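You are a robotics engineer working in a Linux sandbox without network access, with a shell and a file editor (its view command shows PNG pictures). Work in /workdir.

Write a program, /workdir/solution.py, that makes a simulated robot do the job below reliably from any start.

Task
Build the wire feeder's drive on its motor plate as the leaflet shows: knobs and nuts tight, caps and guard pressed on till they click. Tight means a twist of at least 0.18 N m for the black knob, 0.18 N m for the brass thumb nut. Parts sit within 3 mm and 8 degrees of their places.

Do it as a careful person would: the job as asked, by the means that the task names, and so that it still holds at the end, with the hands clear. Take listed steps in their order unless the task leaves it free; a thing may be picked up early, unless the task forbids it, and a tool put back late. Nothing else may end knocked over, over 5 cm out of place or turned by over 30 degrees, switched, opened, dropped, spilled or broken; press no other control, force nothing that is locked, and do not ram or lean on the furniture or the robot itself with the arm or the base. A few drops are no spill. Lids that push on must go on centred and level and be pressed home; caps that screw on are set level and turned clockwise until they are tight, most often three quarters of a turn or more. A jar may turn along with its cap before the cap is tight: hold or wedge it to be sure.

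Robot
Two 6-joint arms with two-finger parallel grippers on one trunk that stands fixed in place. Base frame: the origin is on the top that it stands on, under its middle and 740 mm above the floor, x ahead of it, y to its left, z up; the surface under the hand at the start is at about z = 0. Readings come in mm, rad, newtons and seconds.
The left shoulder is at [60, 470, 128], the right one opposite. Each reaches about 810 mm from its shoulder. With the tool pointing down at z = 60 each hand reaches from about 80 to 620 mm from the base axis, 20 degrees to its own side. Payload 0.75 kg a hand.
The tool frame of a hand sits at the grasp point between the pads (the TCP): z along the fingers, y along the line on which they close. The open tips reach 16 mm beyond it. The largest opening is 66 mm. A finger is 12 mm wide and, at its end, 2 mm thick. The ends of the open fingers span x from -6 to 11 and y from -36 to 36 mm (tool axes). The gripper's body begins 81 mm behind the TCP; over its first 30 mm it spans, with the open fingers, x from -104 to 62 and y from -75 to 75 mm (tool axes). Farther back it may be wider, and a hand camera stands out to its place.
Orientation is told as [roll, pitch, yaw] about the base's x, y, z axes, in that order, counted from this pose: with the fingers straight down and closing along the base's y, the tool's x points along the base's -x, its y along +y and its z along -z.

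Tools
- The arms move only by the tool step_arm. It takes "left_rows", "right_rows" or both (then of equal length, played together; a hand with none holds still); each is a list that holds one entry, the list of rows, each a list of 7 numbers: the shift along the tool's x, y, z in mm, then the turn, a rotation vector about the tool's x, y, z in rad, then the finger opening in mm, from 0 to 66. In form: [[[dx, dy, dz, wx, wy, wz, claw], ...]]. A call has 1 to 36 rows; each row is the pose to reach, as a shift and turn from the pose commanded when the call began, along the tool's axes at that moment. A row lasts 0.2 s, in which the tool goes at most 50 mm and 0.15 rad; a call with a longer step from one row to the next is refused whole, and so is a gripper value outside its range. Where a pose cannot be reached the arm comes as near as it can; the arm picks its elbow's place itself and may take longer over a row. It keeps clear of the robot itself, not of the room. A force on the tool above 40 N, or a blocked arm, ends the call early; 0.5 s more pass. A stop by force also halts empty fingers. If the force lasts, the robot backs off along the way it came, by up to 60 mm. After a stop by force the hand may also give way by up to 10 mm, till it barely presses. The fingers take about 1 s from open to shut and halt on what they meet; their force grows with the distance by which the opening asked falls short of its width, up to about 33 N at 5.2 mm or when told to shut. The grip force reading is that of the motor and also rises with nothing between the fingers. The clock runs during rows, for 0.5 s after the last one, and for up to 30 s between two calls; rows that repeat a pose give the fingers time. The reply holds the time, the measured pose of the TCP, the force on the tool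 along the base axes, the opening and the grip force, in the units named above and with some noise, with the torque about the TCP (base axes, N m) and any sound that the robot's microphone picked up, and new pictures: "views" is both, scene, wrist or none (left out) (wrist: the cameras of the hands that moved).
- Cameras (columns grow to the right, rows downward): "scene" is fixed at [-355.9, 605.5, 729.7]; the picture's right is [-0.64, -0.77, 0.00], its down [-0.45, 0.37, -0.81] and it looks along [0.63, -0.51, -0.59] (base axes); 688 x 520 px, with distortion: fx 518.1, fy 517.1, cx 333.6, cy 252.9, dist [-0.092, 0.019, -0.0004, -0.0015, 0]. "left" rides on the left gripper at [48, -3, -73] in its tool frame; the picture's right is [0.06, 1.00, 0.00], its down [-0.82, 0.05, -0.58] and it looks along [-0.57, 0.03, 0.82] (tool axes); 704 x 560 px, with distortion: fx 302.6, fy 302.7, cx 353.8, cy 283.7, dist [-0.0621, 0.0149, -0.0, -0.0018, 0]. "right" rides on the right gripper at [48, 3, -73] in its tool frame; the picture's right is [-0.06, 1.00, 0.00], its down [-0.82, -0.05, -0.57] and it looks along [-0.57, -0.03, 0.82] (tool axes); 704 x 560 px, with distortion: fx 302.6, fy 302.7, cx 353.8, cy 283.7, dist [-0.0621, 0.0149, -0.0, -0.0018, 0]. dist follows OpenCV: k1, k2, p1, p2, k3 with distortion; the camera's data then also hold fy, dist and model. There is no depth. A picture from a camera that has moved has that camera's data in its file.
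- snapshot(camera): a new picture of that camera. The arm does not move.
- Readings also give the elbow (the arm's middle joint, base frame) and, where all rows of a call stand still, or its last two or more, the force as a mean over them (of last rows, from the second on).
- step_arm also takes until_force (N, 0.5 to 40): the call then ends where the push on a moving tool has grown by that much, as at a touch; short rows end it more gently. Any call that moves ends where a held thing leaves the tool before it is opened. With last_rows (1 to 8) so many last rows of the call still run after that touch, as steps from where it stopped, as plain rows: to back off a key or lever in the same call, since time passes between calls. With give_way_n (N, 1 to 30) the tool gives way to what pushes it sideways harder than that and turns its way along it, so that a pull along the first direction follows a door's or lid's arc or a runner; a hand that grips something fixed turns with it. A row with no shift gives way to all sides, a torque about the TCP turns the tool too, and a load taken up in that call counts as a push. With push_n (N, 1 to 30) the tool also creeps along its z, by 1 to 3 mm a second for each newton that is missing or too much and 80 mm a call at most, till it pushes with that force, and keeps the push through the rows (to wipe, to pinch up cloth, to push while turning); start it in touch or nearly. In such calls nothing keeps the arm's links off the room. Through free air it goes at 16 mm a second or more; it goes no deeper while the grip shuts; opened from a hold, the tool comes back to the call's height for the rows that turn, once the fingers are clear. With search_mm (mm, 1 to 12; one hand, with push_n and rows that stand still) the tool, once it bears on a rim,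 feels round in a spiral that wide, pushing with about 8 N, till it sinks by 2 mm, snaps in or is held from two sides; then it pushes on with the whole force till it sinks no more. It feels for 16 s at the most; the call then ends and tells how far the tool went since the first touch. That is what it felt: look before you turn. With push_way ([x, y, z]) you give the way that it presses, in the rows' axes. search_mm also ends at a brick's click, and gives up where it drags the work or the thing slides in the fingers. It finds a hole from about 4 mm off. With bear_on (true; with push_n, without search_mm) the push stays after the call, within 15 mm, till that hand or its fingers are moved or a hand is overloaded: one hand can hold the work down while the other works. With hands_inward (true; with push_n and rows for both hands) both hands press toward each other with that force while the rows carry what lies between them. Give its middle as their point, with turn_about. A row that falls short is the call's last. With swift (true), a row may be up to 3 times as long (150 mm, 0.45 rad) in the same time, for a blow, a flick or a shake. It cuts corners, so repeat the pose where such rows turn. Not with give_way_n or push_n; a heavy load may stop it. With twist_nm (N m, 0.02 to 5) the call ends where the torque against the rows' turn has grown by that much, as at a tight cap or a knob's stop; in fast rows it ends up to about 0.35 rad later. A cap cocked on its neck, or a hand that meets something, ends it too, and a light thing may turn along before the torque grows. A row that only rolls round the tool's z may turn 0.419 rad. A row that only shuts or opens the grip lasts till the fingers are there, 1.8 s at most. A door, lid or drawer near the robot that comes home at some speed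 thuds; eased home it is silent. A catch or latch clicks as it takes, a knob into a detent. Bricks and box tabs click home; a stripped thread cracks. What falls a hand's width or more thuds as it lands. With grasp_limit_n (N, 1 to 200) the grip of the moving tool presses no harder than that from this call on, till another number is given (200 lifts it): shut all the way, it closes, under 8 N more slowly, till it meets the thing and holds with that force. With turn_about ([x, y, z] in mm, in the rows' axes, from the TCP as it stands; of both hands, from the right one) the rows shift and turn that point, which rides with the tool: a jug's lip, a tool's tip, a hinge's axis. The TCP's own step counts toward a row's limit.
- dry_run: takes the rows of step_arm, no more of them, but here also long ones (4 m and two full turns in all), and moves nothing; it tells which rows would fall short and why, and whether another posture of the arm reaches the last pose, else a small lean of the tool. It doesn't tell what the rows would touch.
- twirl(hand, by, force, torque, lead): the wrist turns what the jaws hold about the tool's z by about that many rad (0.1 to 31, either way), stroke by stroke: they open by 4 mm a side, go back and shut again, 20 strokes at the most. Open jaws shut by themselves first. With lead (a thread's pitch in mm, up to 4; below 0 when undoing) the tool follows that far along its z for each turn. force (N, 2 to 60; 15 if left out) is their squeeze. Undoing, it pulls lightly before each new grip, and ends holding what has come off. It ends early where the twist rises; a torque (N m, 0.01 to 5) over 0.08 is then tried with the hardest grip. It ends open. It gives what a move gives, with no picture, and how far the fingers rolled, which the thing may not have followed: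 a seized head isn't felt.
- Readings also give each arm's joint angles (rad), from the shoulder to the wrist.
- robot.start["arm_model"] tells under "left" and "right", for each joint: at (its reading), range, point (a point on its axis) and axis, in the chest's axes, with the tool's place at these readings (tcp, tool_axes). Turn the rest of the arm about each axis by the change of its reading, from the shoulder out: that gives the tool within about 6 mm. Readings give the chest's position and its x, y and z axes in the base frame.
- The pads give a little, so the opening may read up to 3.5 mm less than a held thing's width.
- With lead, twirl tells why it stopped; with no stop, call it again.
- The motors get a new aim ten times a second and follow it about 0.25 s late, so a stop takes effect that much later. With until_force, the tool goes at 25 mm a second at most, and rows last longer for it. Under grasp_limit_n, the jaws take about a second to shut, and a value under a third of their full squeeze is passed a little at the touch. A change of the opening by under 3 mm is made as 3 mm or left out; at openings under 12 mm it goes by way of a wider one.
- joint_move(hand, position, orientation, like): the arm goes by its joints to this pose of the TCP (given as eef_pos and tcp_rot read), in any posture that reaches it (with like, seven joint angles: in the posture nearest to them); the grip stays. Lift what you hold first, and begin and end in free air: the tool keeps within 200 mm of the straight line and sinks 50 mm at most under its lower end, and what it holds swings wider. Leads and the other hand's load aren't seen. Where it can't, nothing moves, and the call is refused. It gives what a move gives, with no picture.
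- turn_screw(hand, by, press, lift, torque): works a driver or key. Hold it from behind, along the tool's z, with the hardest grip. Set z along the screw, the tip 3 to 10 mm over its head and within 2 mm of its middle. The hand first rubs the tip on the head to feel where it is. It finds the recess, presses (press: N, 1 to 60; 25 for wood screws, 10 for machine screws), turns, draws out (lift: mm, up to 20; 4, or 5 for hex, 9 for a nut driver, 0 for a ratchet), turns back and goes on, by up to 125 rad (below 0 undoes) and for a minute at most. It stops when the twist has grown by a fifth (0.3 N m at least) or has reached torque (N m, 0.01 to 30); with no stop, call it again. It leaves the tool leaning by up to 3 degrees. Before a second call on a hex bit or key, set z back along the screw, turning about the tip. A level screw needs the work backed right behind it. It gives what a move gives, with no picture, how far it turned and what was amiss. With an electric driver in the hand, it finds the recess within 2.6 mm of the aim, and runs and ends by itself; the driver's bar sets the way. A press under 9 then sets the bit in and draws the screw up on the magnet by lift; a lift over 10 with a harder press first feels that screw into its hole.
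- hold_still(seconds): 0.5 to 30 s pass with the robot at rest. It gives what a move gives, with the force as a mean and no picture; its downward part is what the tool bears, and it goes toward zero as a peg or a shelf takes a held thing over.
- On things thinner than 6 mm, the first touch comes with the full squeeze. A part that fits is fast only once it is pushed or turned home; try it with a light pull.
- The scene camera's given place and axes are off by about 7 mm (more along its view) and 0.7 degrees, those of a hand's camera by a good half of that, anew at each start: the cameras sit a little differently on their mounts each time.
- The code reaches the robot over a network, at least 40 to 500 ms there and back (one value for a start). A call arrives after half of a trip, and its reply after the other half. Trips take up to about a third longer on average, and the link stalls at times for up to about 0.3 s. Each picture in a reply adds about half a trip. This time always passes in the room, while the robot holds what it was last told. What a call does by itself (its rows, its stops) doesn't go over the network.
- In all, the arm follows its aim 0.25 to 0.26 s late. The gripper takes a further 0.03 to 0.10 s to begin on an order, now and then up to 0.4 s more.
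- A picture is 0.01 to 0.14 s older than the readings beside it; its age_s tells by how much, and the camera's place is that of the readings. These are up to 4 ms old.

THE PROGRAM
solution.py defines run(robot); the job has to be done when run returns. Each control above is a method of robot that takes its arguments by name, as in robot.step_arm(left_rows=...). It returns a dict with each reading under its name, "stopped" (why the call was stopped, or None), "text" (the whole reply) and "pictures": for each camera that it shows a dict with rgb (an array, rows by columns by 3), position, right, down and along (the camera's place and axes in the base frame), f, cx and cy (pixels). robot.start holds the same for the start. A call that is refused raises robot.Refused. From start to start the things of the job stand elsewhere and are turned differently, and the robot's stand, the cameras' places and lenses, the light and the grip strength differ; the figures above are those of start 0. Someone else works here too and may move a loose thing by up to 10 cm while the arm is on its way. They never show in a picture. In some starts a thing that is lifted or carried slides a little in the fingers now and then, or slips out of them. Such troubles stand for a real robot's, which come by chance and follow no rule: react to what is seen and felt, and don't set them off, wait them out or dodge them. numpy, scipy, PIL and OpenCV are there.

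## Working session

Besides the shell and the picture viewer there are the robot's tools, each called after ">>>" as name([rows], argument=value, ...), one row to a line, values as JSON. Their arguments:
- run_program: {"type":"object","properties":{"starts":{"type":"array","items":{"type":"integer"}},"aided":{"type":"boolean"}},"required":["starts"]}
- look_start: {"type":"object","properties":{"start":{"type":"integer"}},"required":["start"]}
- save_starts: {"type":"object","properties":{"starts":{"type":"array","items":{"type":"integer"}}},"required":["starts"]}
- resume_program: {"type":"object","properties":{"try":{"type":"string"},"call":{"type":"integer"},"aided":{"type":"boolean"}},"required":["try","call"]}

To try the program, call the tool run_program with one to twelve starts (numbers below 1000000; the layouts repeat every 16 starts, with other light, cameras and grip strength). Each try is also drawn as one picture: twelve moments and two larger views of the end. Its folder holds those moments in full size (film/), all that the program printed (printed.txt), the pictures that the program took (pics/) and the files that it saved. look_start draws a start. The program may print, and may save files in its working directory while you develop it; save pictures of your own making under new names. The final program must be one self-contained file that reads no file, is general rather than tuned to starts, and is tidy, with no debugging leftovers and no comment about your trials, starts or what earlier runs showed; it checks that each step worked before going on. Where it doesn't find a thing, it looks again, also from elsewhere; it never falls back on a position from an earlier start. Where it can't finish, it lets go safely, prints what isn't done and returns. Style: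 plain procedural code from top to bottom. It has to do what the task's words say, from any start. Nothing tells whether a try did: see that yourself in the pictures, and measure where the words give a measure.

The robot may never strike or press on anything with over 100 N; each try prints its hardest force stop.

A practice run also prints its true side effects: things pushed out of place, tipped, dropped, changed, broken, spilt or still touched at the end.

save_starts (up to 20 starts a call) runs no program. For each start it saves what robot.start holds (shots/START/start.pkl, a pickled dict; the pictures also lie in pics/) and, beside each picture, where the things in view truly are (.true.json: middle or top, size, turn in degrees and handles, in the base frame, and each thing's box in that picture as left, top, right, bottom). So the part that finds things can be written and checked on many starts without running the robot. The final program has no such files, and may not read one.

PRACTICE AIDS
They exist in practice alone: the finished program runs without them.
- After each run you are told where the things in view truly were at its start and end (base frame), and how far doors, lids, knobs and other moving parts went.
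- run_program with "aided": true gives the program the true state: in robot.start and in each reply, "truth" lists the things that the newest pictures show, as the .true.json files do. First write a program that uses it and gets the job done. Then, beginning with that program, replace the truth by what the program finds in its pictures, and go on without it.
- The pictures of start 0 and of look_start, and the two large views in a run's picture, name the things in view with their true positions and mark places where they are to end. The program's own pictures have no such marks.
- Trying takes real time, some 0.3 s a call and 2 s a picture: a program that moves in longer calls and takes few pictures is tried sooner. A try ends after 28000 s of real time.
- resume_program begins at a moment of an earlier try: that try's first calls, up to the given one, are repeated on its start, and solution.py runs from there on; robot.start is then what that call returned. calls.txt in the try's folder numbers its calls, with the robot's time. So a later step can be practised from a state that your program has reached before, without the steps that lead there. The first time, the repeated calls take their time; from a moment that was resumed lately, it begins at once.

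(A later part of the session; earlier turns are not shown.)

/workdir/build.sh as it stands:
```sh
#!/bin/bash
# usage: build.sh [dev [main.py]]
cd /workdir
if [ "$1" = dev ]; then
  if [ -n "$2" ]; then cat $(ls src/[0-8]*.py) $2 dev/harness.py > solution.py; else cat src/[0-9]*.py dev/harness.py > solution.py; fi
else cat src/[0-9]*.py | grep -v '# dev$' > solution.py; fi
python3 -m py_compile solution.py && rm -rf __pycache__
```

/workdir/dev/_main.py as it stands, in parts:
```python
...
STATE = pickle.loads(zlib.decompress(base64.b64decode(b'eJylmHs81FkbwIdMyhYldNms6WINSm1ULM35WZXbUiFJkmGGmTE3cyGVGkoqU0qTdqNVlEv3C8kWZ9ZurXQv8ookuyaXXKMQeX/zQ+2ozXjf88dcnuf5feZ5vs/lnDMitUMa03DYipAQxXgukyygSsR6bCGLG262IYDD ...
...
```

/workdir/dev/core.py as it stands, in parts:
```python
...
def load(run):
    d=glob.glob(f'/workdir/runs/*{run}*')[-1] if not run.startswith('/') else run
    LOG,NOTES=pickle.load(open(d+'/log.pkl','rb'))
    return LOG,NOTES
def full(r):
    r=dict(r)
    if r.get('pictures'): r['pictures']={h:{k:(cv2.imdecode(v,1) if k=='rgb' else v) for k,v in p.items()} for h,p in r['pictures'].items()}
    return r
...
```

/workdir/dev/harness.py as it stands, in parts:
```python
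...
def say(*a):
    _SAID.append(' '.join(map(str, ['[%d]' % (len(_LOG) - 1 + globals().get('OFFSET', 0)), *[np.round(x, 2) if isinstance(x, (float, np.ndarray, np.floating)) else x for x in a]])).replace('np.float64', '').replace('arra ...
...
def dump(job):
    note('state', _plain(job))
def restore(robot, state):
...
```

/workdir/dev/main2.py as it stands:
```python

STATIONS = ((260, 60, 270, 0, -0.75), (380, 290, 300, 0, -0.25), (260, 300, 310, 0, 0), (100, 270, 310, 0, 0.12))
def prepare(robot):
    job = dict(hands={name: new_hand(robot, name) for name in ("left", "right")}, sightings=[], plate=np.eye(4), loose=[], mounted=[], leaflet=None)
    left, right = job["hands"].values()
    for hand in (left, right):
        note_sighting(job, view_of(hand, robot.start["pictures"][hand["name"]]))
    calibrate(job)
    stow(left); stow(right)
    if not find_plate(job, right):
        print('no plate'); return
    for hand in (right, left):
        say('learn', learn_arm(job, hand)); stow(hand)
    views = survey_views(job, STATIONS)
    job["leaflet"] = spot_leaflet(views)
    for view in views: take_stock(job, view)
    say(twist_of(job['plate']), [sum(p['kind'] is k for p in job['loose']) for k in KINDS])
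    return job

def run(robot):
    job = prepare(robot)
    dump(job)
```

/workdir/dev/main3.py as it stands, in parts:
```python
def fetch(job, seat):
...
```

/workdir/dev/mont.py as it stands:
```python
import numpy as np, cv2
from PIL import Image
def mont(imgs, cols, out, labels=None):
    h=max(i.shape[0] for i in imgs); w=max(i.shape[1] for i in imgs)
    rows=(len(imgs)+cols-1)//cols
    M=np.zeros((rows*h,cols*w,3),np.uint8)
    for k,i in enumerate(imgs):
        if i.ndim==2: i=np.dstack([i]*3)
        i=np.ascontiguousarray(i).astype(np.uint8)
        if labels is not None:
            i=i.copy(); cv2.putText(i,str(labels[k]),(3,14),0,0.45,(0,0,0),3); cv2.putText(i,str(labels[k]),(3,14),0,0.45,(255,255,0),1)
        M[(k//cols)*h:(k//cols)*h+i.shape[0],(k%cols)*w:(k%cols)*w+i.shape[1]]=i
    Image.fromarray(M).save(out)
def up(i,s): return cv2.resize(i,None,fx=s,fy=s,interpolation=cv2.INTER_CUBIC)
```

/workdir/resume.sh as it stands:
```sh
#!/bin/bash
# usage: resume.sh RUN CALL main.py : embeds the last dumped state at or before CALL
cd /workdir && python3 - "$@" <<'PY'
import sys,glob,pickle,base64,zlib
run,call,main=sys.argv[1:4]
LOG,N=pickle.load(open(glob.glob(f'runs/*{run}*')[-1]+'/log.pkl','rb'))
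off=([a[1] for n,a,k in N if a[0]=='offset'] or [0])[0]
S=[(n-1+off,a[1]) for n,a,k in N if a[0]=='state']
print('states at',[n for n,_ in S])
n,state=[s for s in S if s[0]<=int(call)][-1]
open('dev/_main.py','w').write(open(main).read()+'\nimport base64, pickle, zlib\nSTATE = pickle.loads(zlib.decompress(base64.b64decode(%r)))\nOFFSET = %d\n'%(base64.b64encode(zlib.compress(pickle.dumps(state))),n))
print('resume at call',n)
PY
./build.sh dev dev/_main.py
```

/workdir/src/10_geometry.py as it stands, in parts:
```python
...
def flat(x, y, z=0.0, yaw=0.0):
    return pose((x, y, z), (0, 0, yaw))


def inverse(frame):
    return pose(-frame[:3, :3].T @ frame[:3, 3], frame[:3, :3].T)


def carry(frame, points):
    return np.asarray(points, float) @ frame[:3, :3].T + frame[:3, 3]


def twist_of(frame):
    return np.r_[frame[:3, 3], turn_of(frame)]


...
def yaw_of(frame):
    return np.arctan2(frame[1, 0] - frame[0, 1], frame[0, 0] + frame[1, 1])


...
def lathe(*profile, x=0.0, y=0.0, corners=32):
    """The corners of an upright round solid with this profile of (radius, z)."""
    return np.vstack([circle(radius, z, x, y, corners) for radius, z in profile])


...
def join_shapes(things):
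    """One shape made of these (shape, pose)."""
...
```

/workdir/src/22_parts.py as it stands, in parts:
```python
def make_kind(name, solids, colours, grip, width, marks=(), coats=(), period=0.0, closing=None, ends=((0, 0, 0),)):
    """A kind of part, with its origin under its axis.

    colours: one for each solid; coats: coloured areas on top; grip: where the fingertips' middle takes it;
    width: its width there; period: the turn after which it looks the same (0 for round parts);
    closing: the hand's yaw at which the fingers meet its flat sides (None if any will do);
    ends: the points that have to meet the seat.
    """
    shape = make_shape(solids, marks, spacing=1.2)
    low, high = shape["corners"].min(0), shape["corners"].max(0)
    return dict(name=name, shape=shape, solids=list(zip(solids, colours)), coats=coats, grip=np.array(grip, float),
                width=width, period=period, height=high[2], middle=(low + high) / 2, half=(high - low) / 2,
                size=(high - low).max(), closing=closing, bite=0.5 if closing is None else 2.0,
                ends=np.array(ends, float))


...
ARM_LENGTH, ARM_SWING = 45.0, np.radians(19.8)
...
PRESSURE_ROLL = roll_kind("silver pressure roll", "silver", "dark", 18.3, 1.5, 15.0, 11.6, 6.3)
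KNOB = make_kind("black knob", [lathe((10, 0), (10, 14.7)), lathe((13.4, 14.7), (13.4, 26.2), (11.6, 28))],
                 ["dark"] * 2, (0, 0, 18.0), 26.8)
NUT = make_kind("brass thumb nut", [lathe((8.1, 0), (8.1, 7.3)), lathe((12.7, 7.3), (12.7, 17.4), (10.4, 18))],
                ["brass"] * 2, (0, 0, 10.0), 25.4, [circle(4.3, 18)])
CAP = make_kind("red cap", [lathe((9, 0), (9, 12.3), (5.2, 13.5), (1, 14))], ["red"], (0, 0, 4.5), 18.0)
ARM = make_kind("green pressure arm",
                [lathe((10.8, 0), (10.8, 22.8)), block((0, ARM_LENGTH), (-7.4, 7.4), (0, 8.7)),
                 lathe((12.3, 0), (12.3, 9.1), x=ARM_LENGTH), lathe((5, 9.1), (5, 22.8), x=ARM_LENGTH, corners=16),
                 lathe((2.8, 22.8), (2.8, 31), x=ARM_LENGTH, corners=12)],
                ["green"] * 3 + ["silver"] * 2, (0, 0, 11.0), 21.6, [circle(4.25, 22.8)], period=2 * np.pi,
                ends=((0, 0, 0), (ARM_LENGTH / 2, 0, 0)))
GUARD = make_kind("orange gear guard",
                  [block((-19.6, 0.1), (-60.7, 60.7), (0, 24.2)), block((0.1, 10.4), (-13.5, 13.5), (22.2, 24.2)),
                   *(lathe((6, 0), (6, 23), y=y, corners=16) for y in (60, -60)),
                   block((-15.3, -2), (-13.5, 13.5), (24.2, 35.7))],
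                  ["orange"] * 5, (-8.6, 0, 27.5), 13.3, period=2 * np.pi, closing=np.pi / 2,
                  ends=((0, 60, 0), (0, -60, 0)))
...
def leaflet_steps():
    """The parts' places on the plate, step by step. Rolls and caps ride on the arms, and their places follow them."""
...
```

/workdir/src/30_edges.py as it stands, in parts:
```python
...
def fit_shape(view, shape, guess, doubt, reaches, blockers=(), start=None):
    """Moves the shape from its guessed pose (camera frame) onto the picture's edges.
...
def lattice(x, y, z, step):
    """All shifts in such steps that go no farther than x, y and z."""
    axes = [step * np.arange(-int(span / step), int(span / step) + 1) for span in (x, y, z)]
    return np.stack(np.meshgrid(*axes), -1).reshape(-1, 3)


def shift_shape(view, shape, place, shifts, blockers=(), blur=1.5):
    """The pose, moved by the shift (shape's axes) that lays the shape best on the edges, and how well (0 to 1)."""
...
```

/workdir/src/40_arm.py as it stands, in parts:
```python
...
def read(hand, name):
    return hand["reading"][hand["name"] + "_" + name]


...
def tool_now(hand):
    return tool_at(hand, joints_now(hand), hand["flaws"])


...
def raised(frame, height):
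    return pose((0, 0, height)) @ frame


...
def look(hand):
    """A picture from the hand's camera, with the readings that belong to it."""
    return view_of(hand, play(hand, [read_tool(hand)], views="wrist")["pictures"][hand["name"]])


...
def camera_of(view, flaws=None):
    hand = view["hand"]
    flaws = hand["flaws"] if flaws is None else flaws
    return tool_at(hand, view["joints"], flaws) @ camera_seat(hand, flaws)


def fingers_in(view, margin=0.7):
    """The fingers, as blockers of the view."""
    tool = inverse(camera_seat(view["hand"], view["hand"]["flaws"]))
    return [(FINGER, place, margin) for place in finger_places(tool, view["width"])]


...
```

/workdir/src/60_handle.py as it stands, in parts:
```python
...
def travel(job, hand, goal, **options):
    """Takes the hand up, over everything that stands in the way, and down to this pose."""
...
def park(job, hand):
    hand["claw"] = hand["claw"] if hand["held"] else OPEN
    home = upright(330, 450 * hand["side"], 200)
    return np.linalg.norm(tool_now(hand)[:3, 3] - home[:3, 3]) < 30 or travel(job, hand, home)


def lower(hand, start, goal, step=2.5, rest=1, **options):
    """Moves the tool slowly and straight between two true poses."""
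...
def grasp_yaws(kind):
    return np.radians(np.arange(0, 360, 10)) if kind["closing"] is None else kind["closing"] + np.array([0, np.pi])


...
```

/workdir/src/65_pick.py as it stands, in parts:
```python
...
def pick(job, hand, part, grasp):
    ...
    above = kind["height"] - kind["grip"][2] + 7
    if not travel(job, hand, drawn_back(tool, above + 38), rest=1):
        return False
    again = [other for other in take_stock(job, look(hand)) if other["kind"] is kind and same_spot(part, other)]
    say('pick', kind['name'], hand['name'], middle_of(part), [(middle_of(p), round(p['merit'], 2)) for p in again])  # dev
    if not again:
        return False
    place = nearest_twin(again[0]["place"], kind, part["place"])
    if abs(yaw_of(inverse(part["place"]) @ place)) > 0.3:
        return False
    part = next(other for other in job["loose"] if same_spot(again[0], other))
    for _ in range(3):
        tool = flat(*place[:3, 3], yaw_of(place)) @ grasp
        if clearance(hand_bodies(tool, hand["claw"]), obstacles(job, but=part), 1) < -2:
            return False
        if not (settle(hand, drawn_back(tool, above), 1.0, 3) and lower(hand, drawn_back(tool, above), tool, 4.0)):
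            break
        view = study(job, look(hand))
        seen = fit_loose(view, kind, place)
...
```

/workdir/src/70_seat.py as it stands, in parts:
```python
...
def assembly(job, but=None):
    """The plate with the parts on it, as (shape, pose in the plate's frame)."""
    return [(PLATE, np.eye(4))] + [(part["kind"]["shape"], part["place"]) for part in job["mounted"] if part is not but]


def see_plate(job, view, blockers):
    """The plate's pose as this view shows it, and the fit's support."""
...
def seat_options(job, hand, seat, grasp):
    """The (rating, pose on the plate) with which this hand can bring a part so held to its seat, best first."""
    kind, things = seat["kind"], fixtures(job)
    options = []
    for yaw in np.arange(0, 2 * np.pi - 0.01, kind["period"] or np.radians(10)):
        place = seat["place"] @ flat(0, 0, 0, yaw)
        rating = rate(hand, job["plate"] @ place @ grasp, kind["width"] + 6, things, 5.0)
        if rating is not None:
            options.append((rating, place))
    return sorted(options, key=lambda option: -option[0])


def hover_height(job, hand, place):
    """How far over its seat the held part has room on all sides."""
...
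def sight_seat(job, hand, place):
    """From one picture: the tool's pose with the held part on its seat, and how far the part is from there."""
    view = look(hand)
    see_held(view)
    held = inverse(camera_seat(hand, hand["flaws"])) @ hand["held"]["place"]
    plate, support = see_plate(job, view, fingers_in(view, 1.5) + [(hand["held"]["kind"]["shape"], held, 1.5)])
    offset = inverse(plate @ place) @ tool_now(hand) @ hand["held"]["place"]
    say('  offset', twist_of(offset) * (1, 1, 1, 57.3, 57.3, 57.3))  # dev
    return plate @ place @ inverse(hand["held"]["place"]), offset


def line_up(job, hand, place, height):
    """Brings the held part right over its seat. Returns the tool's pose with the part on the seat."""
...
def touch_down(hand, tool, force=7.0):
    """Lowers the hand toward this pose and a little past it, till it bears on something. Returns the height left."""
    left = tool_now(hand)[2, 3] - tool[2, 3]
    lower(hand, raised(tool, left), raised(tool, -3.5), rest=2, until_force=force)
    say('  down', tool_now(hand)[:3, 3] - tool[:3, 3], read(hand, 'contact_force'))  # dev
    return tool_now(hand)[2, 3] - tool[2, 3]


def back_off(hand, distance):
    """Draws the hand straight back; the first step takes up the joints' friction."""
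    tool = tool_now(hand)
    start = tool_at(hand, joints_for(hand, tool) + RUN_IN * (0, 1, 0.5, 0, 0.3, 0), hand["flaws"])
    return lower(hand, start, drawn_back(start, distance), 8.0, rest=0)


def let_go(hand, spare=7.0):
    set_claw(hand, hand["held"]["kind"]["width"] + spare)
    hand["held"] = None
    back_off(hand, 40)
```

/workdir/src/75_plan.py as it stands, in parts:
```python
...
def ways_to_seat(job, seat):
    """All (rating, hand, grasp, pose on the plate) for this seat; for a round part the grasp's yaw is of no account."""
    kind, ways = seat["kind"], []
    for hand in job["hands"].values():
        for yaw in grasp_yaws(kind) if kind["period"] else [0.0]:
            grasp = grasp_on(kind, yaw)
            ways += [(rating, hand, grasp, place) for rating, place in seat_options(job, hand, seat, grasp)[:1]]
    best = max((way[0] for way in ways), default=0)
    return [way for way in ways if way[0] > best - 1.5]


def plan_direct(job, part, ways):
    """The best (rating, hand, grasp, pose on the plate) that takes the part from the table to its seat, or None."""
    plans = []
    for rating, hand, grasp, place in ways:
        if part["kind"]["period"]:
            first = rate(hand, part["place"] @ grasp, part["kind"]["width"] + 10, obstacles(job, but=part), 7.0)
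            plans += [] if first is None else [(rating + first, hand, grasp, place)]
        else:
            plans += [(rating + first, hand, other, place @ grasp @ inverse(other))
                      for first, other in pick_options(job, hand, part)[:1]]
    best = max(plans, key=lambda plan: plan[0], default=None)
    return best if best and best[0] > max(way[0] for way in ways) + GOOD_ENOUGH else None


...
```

```bash
cd /workdir && cut -c1-170 runs/011_start3/said.txt | grep -v "plate \["
```

```text
[159] direct right 0.61 0.45
[163] pick black middle guide right [ 433.35 -311.16   12.63] [(([ 430.33, -312.63,   13.06]), (0.95))]
[167]   at grip [0.06 0.5  0.32] 0.94 0.73
[168]   width 12.8 13.6
[174]   held [-0.03  0.04 -0.9  -0.01 -0.32  0.03] 0.7
[174]   offset [-0.    0.12 13.25  0.26 -0.38  0.12]
[175] STOPPED step_arm stopped in row 9 (right hand): the force on the tool changed by as much as was asked; the commanded pose now lies on the row's line, as far along a
[175]   down [ 0.68  0.66 -1.42] [-0.4, -2.2, 3.1]
[176]   held [-0.07 -0.05 -0.09 -0.05  0.07  0.11] 0.66
[176]   offset [-0.8   0.41 -1.63 -0.34  0.38  0.26]
[178] direct left 0.6 0.46
[181] pick blue inlet guide left [112.57 199.35  13.93] [(([112.74, 199.43,  13.31]), (0.84))]
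[186]   at grip [-0.38  0.38 -0.53] 0.94 0.75
[187]   width 12.8 13.6
[193]   held [-0.21 -0.04  0.18 -0.03 -0.23 -0.06] 0.61
[193]   offset [-1.59  1.02 10.73 -0.2  -0.22 -0.15]
[195]   held [ 0.09  0.15 -0.12 -0.06 -0.12 -0.14] 0.6
[195]   offset [-0.31 -0.45 11.62  0.1  -0.21 -0.17]
[196] STOPPED step_arm stopped in row 9 (left hand): the force on the tool changed by as much as was asked; the commanded pose now lies on the row's line, as far along as
[196]   down [ 0.02 -0.56 -0.13] [-1.4, 1.2, 0.7]
[197]   held [ 0.04  0.06 -0.09 -0.06 -0.04 -0.26] 0.59
[197]   offset [ 0.6  -0.16 -0.03  0.06  0.21 -0.04]
[199] direct right 0.7 0.44
[204] pick brass outlet guide right [ 230.26 -356.11   13.68] [(([ 231.86, -356.48,   12.1 ]), (0.79))]
[209]   at grip [-1.12  0.24  0.63] 0.77 0.57
[210]   width 13.0 13.6
[211] STOPPED step_arm stopped in row 4 (right hand): the held thing left the tool; the commanded pose is now the measured one
[215]   held [-0.13  2.38 -0.1  -0.01  0.3  -0.48] 0.26
[215]   offset [ 3.04  2.18 17.16 -0.46 -0.1  -0.  ]
[217]   held [-0.37  1.56  0.07  0.01  0.77 -0.15] 0.25
[217]   offset [-0.03  1.71 12.19 -0.09  0.87 -0.64]
[222]   held [ 2.5   1.54  0.91  0.03  1.6  -0.12] 0.29
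[222]   offset [ 2.35  1.52 13.26  0.18  1.45 -0.43]
[228]   held [ 1.83  1.47  0.8  -0.    1.25 -0.26] 0.25
[228]   offset [ 1.26  1.11 12.92  0.01  1.17 -0.13]
[234]   held [ 2.95  0.83  1.4  -0.02  2.03 -0.73] 0.34
[234]   offset [ 3.51  1.2  13.    0.25  1.92 -0.66]
[235]   down [ 0.95  0.02 -3.59] [-0.2, 0.8, 1.4]
[236]   held [ 0.13  2.9   0.4  -0.05  0.42 -0.55] 0.11
[236]   offset [ 0.32  1.94 -4.06 -0.22  0.49 -0.74]
[238] direct right 0.46 0.27
[240] TEXT ['right hand out of reach, approached as far as the arm can: row 12 (row 12: joint 5 at its end (1 is at the shoulder); short by 3.0 mm and 0.017 rad)']
[242] pick yellow drive roll right [403.38  -4.97   5.76] [(([401.29,  -5.44,   7.02]), (1.05))]
[248]   at grip [0.17 0.64 3.43] 0.0 0.02
[249] direct right 0.47 0.27
[253] pick yellow drive roll right [401.29  -5.44   7.02] []
[253] direct left 0.67 0.27
[259] pick yellow drive roll left [426.61 192.13   6.39] []
[259] direct left 0.76 0.27
[263] pick yellow drive roll left [385.89  80.63   6.58] [(([385.33,  80.04,   6.62]), (0.83))]
[268]   at grip [-0.18  0.46  0.39] 0.86 0.87
[269]   width 35.9 37.0
[274]   held [ 0.    0.02 -0.07 -0.04  0.33 -0.  ] 0.84
[274]   offset [ 1.18  1.28 38.62 -0.93 -0.13 -0.02]
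[277]   held [ 0.01  0.   -0.02  0.05 -0.07 -0.  ] 0.82
[277]   offset [ 0.32  0.54 29.06 -0.01  0.02  0.43]
[281]   held [ 0.    0.03  0.02  0.08 -0.06  0.  ] 0.83
[281]   offset [-0.22  0.22 29.09 -0.07  0.22 -0.1 ]
[282]   down [-0.42 -1.09  0.63] [-0.1, -1.0, 5.7]
[283]   held [-0.11  0.04  0.    0.26  0.66 -0.  ] 0.79
[283]   offset [ 0.61 -0.78  0.37  0.08  0.23 -0.06]
[285] direct right 0.75 0.26
[291] pick yellow drive roll right [ 357.46 -439.87    6.44] [(([ 358.78, -439.44,    6.9 ]), (0.96))]
[296]   at grip [1.35 0.61 2.63] 0.96 0.85
[301]   at grip [ 0.13 -0.46  0.6 ] 0.95 0.84
[302]   width 36.0 37.0
[307]   held [-0.09  0.04 -0.23 -0.17  0.52  0.  ] 0.72
[307]   offset [ 4.14 -0.36 31.71 -0.26 -0.02  0.49]
[313]   held [ 0.03 -0.01 -0.02 -0.08 -0.19  0.  ] 0.74
[313]   offset [ 0.02  1.19 31.69 -0.01 -0.48 -0.34]
[317]   held [-0.    0.    0.02 -0.05 -0.06  0.  ] 0.73
[317]   offset [ 0.1   0.09 29.13 -0.03  0.16 -0.06]
[318] STOPPED step_arm stopped in row 16 (right hand): the force on the tool changed by as much as was asked; the commanded pose now lies on the row's line, as far along 
[318]   down [-0.11  0.94  0.89] [0.0, -0.1, 1.6]
[319]   held [-0.12  0.01 -0.06  0.01  1.08  0.  ] 0.77
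[319]   offset [ 0.82 -0.    0.66 -0.02  0.52  0.02]
[321] direct left 0.98 0.49
[324] pick black knob left [420.46 164.65  15.25] [(([421.7 , 166.07,  14.02]), (0.81))]
[328]   at grip [-1.29  0.65 -0.07] 0.86 0.57
[329]   width 24.3 26.8
[334]   held [-1.02  0.4   0.99  0.33  1.16  0.  ] 0.41
[334]   offset [-1.2   2.54 14.66  0.1   1.55 -0.37]
[340]   held [ 1.18 -0.3  -0.49 -0.84 -0.53  0.  ] 0.61
[340]   offset [ 1.12 -0.16 18.24 -0.85 -0.57  0.14]
[345]   held [ 0.07 -0.18 -0.27 -0.33 -0.28  0.  ] 0.55
[345]   offset [-0.59 -0.19 17.41 -0.21 -0.07  0.35]
[346] STOPPED step_arm stopped in row 7 (left hand): the force on the tool changed by as much as was asked; the commanded pose now lies on the row's line, as far along as
[346]   down [-0.12 -0.14  7.76] [0.3, -0.1, -1.1]
[347]   held [-0.79  0.11  0.7   0.11 -0.07 -0.  ] 0.45
[347]   offset [-0.71  0.38  8.54  0.3  -0.1   0.13]
```

```bash
cd /workdir/dev && cat >> core.py <<'EOF'
def offset_of(N): return ([a[1] for n,a,k in N if a[0]=='offset'] or [0])[0]
def pic(LOG,N,call):
    r=full(LOG[call-offset_of(N)][2]); p=list(r['pictures'].values())[0]['rgb']
    return np.clip(p*(165/max(np.percentile(p[:230],70),10)),0,255).astype(np.uint8)
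EOF
cat > show.py <<'EOF'
from core import *
LOG,N=load(sys.argv[1]); calls=list(map(int,sys.argv[2].split(',')))
box=list(map(int,sys.argv[3].split(','))) if len(sys.argv)>3 else (0,0,704,560); s=float(sys.argv[4]) if len(sys.argv)>4 else 1
ims=[up(pic(LOG,N,c)[box[1]:box[3],box[0]:box[2]],s) for c in calls]
mont(ims,max(1,min(len(ims),2100//ims[0].shape[1])),'/workdir/pics/t.png',calls)
EOF
python3 show.py 011_start3 324,328,334,345,347,209,174,176,283 230,130,480,380 1.65; python3 -c "
from core import *
LOG,N=load('011_start3')
for c in (210,211,212): r=LOG[c-159][2]; print(c,r['t'],r['right_eef_pos'],r['right_width'],r['right_grip_force'],len(LOG[c-159][1]['right_rows'][0]), np.array(LOG[c-159][1]['right_rows'][0])[:,2])
print(LOG[211-159][2]['text'][:300])"
```

```text
210 517.2 [238.4, -360.6, 28.9] 13.0 33.2 1 [0.]
211 519.7 [236.0, -362.8, 134.9] 0.0 26.1 4 [ -23.54  -57.42  -91.3  -114.84]
212 523.0 [257.0, -256.9, 117.4] 0.0 25.4 12 [ 0.8   1.61  2.45  3.32  4.25  5.23  6.26  7.35  8.47  9.62 10.78 11.94]
t: 519.7
left_eef_pos: [329.8, 443.5, 200.8]
left_tcp_rot: [-0.108, -0.015, 0.115]
left_contact_force: [1.3, 0.0, 0.0]
left_moment: [0.01, 0.0, 0.02]
left_width: 66.0
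left_grip_force: 0.1
left_joint angles: [0.021, -0.307, 0.0, 1.986, 0.106, 1.433, 0.12]
left_elbow: [26.1, 470.9, 431.8]
right_eef_po
```

View /workdir/pics/t.png

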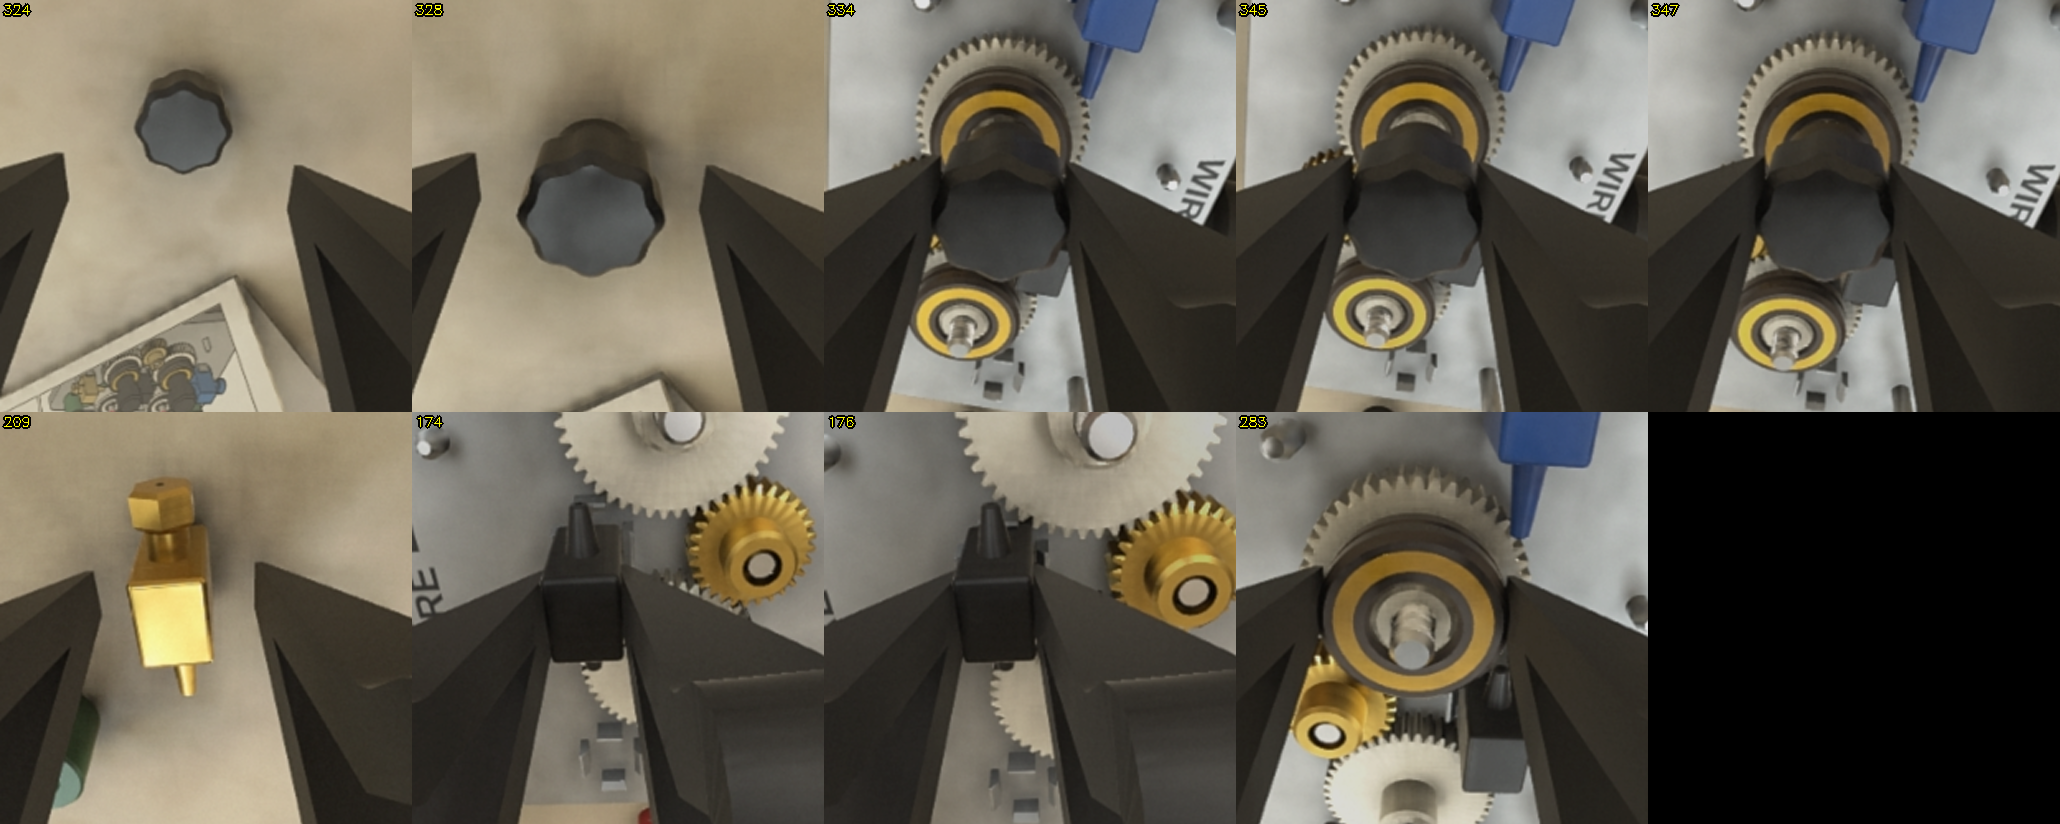

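```bash
cd /workdir && cat > dev/main4.py <<'EOF'

def run(robot):
    job = restore(robot, STATE)
    hand = job['hands']['left']
    t0 = tool_now(hand)
    for k in range(3):
        r = hand['reading'] = robot.twirl(hand='left', by=12.0, force=15, torque=0.3, lead=1.25)
        print(r['t'], twist_of(inverse(t0) @ tool_now(hand)), r['stopped'], read(hand, 'width'), read(hand, 'moment'), {k: v for k, v in r.items() if not k.startswith(('left_', 'right_', 'chest', 'text', 'pictures', 'truth'))})
        look(hand)
EOF
./resume.sh 011_start3 999 dev/main4.py
```

```text
states at [178, 199, 238, 285, 321, 347]
resume at call 347
```

>>> resume_program(try="011_start3", call=347)

```text
start 3: the program ran to its end; ended at 856 s after 6 calls; force stops 0; side effects: none; picture: runs/012_start3/film.png
truly, at the start (base frame, mm): brass pinion middle [410.0, 355.0, 10.0], turned 70.0 degrees; blue inlet guide middle [117.0, 197.0, 14.0], turned 52.0 degrees; black middle guide middle [435.0, -315.0, 14.0], turned 75.0 degrees; brass outlet guide middle [235.0, -358.0, 14.0], turned -37.0 degrees; white gear middle [258.0, 246.0, 11.0], turned 159.0 degrees; yellow drive roll middle [407.0, -9.0, 6.0], turned -130.0 degrees; green pressure arm middle [398.0, -100.0, 16.0], turned -114.0 degrees; silver pressure roll middle [309.0, 67.0, 6.0], turned -155.0 degrees; white gear middle [377.0, -345.0, 11.0], turned -91.0 degrees; yellow drive roll middle [361.0, -443.0, 6.0], turned -33.0 degrees; green pressure arm middle [228.0, -430.0, 16.0], turned -135.0 degrees; silver pressure roll middle [81.0, -149.0, 6.0], turned -151.0 degrees; black knob middle [426.0, 164.0, 14.0], turned -61.0 degrees; red cap middle [108.0, 249.0, 7.0], turned -145.0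 degrees; brass thumb nut middle [324.0, 1.0, 9.0], turned -116.0 degrees; black knob middle [225.0, -229.0, 14.0], turned -125.0 degrees
truly, at the end (base frame, mm): brass pinion middle [187.0, -50.0, 60.0], turned -10.0 degrees; blue inlet guide middle [225.0, 21.0, 64.0], turned -90.0 degrees; black middle guide middle [225.0, -50.0, 64.0], turned -90.0 degrees; brass outlet guide middle [218.0, -274.0, 17.0], turned 55.0 degrees; white gear middle [206.0, -18.0, 61.0], turned 128.0 degrees; yellow drive roll middle [407.0, -9.0, 6.0], turned -130.0 degrees; green pressure arm middle [398.0, -100.0, 16.0], turned -114.0 degrees; silver pressure roll middle [309.0, 67.0, 6.0], turned -155.0 degrees; white gear middle [206.0, -82.0, 61.0], turned -40.0 degrees; yellow drive roll middle [361.0, -443.0, 6.0], turned -33.0 degrees; green pressure arm middle [228.0, -430.0, 16.0], turned -135.0 degrees; silver pressure roll middle [81.0, -149.0, 6.0], turned -151.0 degrees; red cap middle [108.0, 249.0, 7.0], turned -145.0 degrees; brass thumb nut middle [324.0, 1.0, 9.0], turned -116.0 degrees; black knob middle [193.0, -328.0, 14.0], turned 118.0 degrees; red cap middle [210.0, 121.0, 7.0], turned 121.0 degrees
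846.8 [0.2  0.03 0.5  0.   0.   0.  ] the jaws are shut, and hold nothing 0.0 [0.04, 0.02, -0.01] {'stopped': 'the jaws are shut, and hold nothing', 't': 846.8, 'fingers rolled': 0.0, 'strokes': 0}
850.5 [ 0.35 -0.25  0.88  0.    0.    0.  ] the jaws are shut, and hold nothing 0.0 [-0.02, 0.0, 0.0] {'stopped': 'the jaws are shut, and hold nothing', 't': 850.5, 'fingers rolled': 0.0, 'strokes': 0}
854.3 [ 0.45 -0.24  1.18  0.    0.    0.  ] the jaws are shut, and hold nothing 0.0 [0.0, 0.03, 0.04] {'stopped': 'the jaws are shut, and hold nothing', 't': 854.3, 'fingers rolled': 0.0, 'strokes': 0}
cpu 0
```

```bash
cd /workdir && python3 - <<'EOF'
s=open('/workdir/src/22_parts.py').read()
s=s.replace("""KNOB = make_kind("black knob", [lathe((10, 0), (10, 14.7)), lathe((13.4, 14.7), (13.4, 26.2), (11.6, 28))],
                 ["dark"] * 2, (0, 0, 18.0), 26.8)""","""KNOB = make_kind("black knob", [lathe((10, 0), (10, 14.7)), lathe((13.8, 14.7), (13.8, 26.2), (12, 28), corners=8)],
                 ["dark"] * 2, (0, 0, 18.0), 25.4, period=np.pi / 4)""")
s=s.replace("closing=closing, bite","closing=closing, keyed=len(ends) > 1, bite")
open('/workdir/src/22_parts.py','w').write(s)
s=open('/workdir/src/70_seat.py').read()
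s=s.replace("""kind["period"] or np.radians(10)""","""kind["period"] if kind["keyed"] else np.radians(10)""")
s=s.replace("""    return plate @ place @ inverse(hand["held"]["place"]), offset
""","""    if not hand["held"]["kind"]["keyed"]:
        place, offset = place @ flat(0, 0, 0, yaw_of(offset)), flat(0, 0, 0, -yaw_of(offset)) @ offset
    return plate @ place @ inverse(hand["held"]["place"]), offset
""")
s+='''

def inspect(job, hand, part):
    """Looks at a part on the plate. Returns its pose in the plate's frame and the fit's support."""
    view, kind = look(hand), part["kind"]
    others = dict(job, mounted=[other for other in job["mounted"] if other is not part])
    back = inverse(camera_of(view))
    plate, _ = see_plate(others, view, fingers_in(view, 1.5) + [(kind["shape"], back @ job["plate"] @ part["place"], 3.0)])
    blockers = fingers_in(view, 1.5) + [(join_shapes(assembly(others)), back @ plate, -0.7)]
    guess = back @ plate @ part["place"]
    yaws = np.arange(0, kind["period"], 0.15) if kind["period"] and not kind["keyed"] else [0]
    start, _ = max((shift_shape(view, kind["shape"], guess @ flat(0, 0, 0, yaw), lattice(0, 0, 12, 0.5) + (0, 0, 10), blockers)
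                    for yaw in yaws), key=lambda found: found[1])
    doubt = [0.4, 0.4, 3.0, 0.02, 0.02, 0.05 if kind["period"] else 0.001]
    place, support, _ = fit_shape(view, kind["shape"], start, doubt, (5, 4, 3, 2, 1.5, 1.5), blockers)
    say('  inspect', kind['name'], twist_of(inverse(guess) @ place) * (1, 1, 1, 57.3, 57.3, 57.3), support)  # dev
    return inverse(back @ plate) @ place, support
'''
open('/workdir/src/70_seat.py','w').write(s)
s=open('/workdir/src/75_plan.py').read()
s=s.replace("""grasp_yaws(kind) if kind["period"] else [0.0]""","""grasp_yaws(kind) if kind["keyed"] else [0.0]""").replace("""if part["kind"]["period"]:""","""if part["kind"]["keyed"]:""")
open('/workdir/src/75_plan.py','w').write(s)
s=open('/workdir/src/65_pick.py').read()
s=s.replace("""    if abs(yaw_of(inverse(part["place"]) @ place)) > 0.3:
        return False
""","""    if kind["keyed"] and abs(yaw_of(inverse(part["place"]) @ place)) > 0.3:
        return False
""")
open('/workdir/src/65_pick.py','w').write(s)
m=open('/workdir/dev/main2.py').read(); m=m[:m.index('def run')]
t=open('/workdir/dev/main3.py').read(); t=t[:t.index('def run')]
open('/workdir/dev/main5.py','w').write(m+t+'''
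def extra(r): return {k: v for k, v in r.items() if not k.startswith(('left_', 'right_', 'chest', 'text', 'pictures', 'truth')) and 'joints allow' not in k}
def run(robot):
    job = restore(robot, STATE) if 'STATE' in globals() else prepare(robot)
    dump(job)
    seats = sum(leaflet_steps(), [])
    for seat in seats[len(job['mounted']):]:
        kind = seat['kind']
        if kind in (PRESSURE_ROLL, CAP):
            arm = next(p for p in job['mounted'] if p['kind'] is ARM and p['side'] == seat['side'])
            seat['place'] = flat(*carry(arm['place'], (ARM_LENGTH, 0, 0))[:2], seat['place'][2, 3])
        hand, place = fetch(job, seat)
        height = hover_height(job, hand, place)
        if not travel(job, hand, raised(job['plate'] @ place @ inverse(hand['held']['place']), height + 8)): return
        for attempt in range(4):
            tool = line_up(job, hand, place, height)
            left = touch_down(hand, tool)
            sight_seat(job, hand, place)
            if left < 2.5 or seat['kind'] in (KNOB, NUT, CAP, GUARD): break
            back_off(hand, height - left)
        if kind in (KNOB, NUT):
            for k in range(4):
                r = hand['reading'] = robot.twirl(hand=hand['name'], by=12.0, force=15, torque=0.3, lead=1.25)
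                say('  twirl', tool_now(hand)[:3, 3] - tool[:3, 3], read(hand, 'width'), extra(r))
                if r['stopped']: break
        if kind in (CAP, GUARD):
            for k in range(8):
                here = tool_now(hand); lower(hand, here, raised(here, -2.5), rest=2)
                say('  press', tool_now(hand)[:3, 3] - tool[:3, 3], read(hand, 'mean force'), extra(hand['reading']))
                if read(hand, 'mean force')[2] > 30: break
            sight_seat(job, hand, place)
        let_go(hand)
        part = dict(seat); job['mounted'].append(part)
        seen, support = inspect(job, hand, part)
        if kind['period']: part['place'] = flat(*seat['place'][:3, 3], yaw_of(seen))
        if kind is NUT:
            arm = next(p for p in job['mounted'] if p['kind'] is ARM and p['side'] == seat['side'])
            seen, support = inspect(job, hand, arm); arm['place'] = flat(*arm['place'][:3, 3], yaw_of(seen))
        dump(job)
    for hand in job['hands'].values(): park(job, hand)
''')
EOF
./build.sh dev dev/main5.py
```

```text
(no output)
```

>>> run_program(starts=[0], aided=true)

```text
start 0: the program ran to its end; ended at 450 s after 189 calls; force stops 0; side effects: none; picture: runs/013_start0/film.png
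truly, at the start (base frame, mm): brass pinion middle [460.0, 466.0, 10.0], turned 3.0 degrees; blue inlet guide middle [431.0, 142.0, 14.0], turned 4.0 degrees; black middle guide middle [147.0, -109.0, 14.0], turned 175.0 degrees; brass outlet guide middle [181.0, -347.0, 14.0], turned -5.0 degrees; white gear middle [270.0, 351.0, 11.0], turned -32.0 degrees; yellow drive roll middle [378.0, 271.0, 6.0], turned 135.0 degrees; green pressure arm middle [483.0, 351.0, 16.0], turned -175.0 degrees; silver pressure roll middle [163.0, 234.0, 6.0], turned 1.0 degrees; white gear middle [189.0, -190.0, 11.0], turned -33.0 degrees; yellow drive roll middle [204.0, -97.0, 6.0], turned 17.0 degrees; green pressure arm middle [488.0, -270.0, 16.0], turned 56.0 degrees; silver pressure roll middle [278.0, -214.0, 6.0], turned -61.0 degrees; black knob middle [453.0, -28.0, 14.0], turned 66.0 degrees; red cap middle [450.0, 83.0, 7.0], turned 43.0 degrees; brass thumb nut middle [408.0, 445.0, 9.0], turned 134.0 degrees; black knob middle [368.0, -112.0, 14.0], turned 6.0 degrees
truly, at the end (base frame, mm): black middle guide middle [147.0, -109.0, 14.0], turned 175.0 degrees; brass outlet guide middle [181.0, -347.0, 14.0], turned -5.0 degrees; yellow drive roll middle [378.0, 271.0, 6.0], turned 135.0 degrees; silver pressure roll middle [163.0, 234.0, 6.0], turned 1.0 degrees; white gear middle [256.0, 68.0, 61.0], turned 15.0 degrees; yellow drive roll middle [204.0, -97.0, 6.0], turned 17.0 degrees; green pressure arm middle [488.0, -270.0, 16.0], turned 56.0 degrees; silver pressure roll middle [278.0, -214.0, 6.0], turned -61.0 degrees; black knob middle [453.0, -28.0, 14.0], turned 66.0 degrees; brass thumb nut middle [408.0, 445.0, 9.0], turned 134.0 degrees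; black knob middle [368.0, -112.0, 14.0], turned 6.0 degrees; red cap middle [172.0, -42.0, 7.0], turned 33.0 degrees; brass thumb nut middle [261.0, -103.0, 9.0], turned -139.0 degrees; orange gear guard middle [372.0, -286.0, 18.0], turned 87.0 degrees
Traceback (most recent call last):
  File "solution.py", line 1538, in run
    _run(proxy)
    ~~~~^^^^^^^
  File "solution.py", line 1478, in run
    hand, place = fetch(job, seat)
    ^^^^^^^^^^^
TypeError: cannot unpack non-iterable NoneType object

cpu 50
```

```bash
cd /workdir && wc -l src/* | tail -14; cut -c1-170 runs/013_start0/said.txt | grep -v "plate \[\|held \[\|STOPPED.*as was asked" | tail -42
```

```text
  175 src/10_geometry.py
   68 src/20_shapes.py
   85 src/22_parts.py
  156 src/30_edges.py
  188 src/40_arm.py
   70 src/45_colours.py
  146 src/50_calibrate.py
  177 src/55_find.py
   80 src/60_handle.py
   91 src/65_pick.py
  102 src/70_seat.py
   91 src/75_plan.py
 1429 total
[75]   at grip [ 0.13  1.03 -0.31] 0.53 0.4
[76]   width 14.8 15.2
[81]   offset [-0.26 -1.75 39.25 -0.82 -0.36 -0.25]
[84]   offset [ 0.15 -0.17 39.57 -0.45 -0.16 -0.53]
[85]   down [-0.27 -0.71  0.21] [-2.1, 1.8, 1.4]
[86]   offset [ 0.53 -0.39 -0.29 -0.27 -1.53 -0.63]
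[89]   inspect white gear [-0.25 -0.03 -2.61  0.02 -0.01  0.  ] 0.29
[89] shift right [120.     0.     0.     0.     0.     0.52]
[93] pick white gear right [ 195.52 -191.93   10.06] [(([ 198.53, -186.47,   10.69]), (0.55))]
[98]   at grip [0.88 0.14 1.07] 0.44 0.19
[99]   width 14.8 15.2
[105]   down [0.11 0.89 3.31] [0.5, 0.2, 0.1]
[107] direct left 0.99 0.49
[114] pick white gear left [119.98   1.03  11.  ] [(([118.51,   1.79,  11.62]), (0.65))]
[119]   at grip [0.77 0.57 2.26] 0.36 0.44
[120]   width 14.4 15.2
[125]   offset [-0.95 -0.68 44.73 -1.39  0.92 -0.43]
[128]   offset [-0.27 -0.3  40.02 -0.    0.   -0.44]
[129]   down [-0.26 -0.21  0.23] [-0.8, 1.4, 0.9]
[130]   offset [-0.55 -0.52 -0.52 -1.23  0.07 -0.54]
[133]   inspect white gear [-0.19  0.01 -2.62  0.23  0.14  0.  ] 0.29
[133] direct left -0.19 -0.69
[136] pick brass pinion left [463.67 466.64   9.74] [(([467.92, 468.11,   9.49]), (0.78))]
[141]   at grip [ 0.27  0.48 -0.03] 0.83 0.54
[142]   width 14.8 14.2
[148]   offset [ 0.19  1.17 24.95 -0.   -0.56  0.06]
[154]   offset [-0.13 -0.56 26.13 -0.08  0.28  0.03]
[155]   down [-0.2   0.17  1.14] [-0.1, 1.7, 5.2]
[156]   offset [ 0.14  0.16  0.87  0.22  0.29 -0.19]
[159]   inspect brass pinion [ 0.01  0.11  0.97 -0.56 -0.22  0.  ] 0.52
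[159] shift left [100.   120.     0.     0.     0.     3.14]
[169] pick black middle guide left [29.91 61.43 13.29] []
[169] shift left [100.   120.     0.     0.     0.     3.14]
[173] pick black middle guide left [29.91 61.43 13.29] []
[173] shift left [100.   120.     0.     0.     0.     3.14]
[177] pick black middle guide left [29.91 61.43 13.29] []
[177] shift left [100.   120.     0.     0.     0.     3.14]
[181] pick black middle guide left [29.91 61.43 13.29] []
[181] shift left [100.   120.     0.     0.     0.     3.14]
[185] pick black middle guide left [29.91 61.43 13.29] []
[185] shift left [100.   120.     0.     0.     0.     3.14]
[189] pick black middle guide left [29.91 61.43 13.29] []
```

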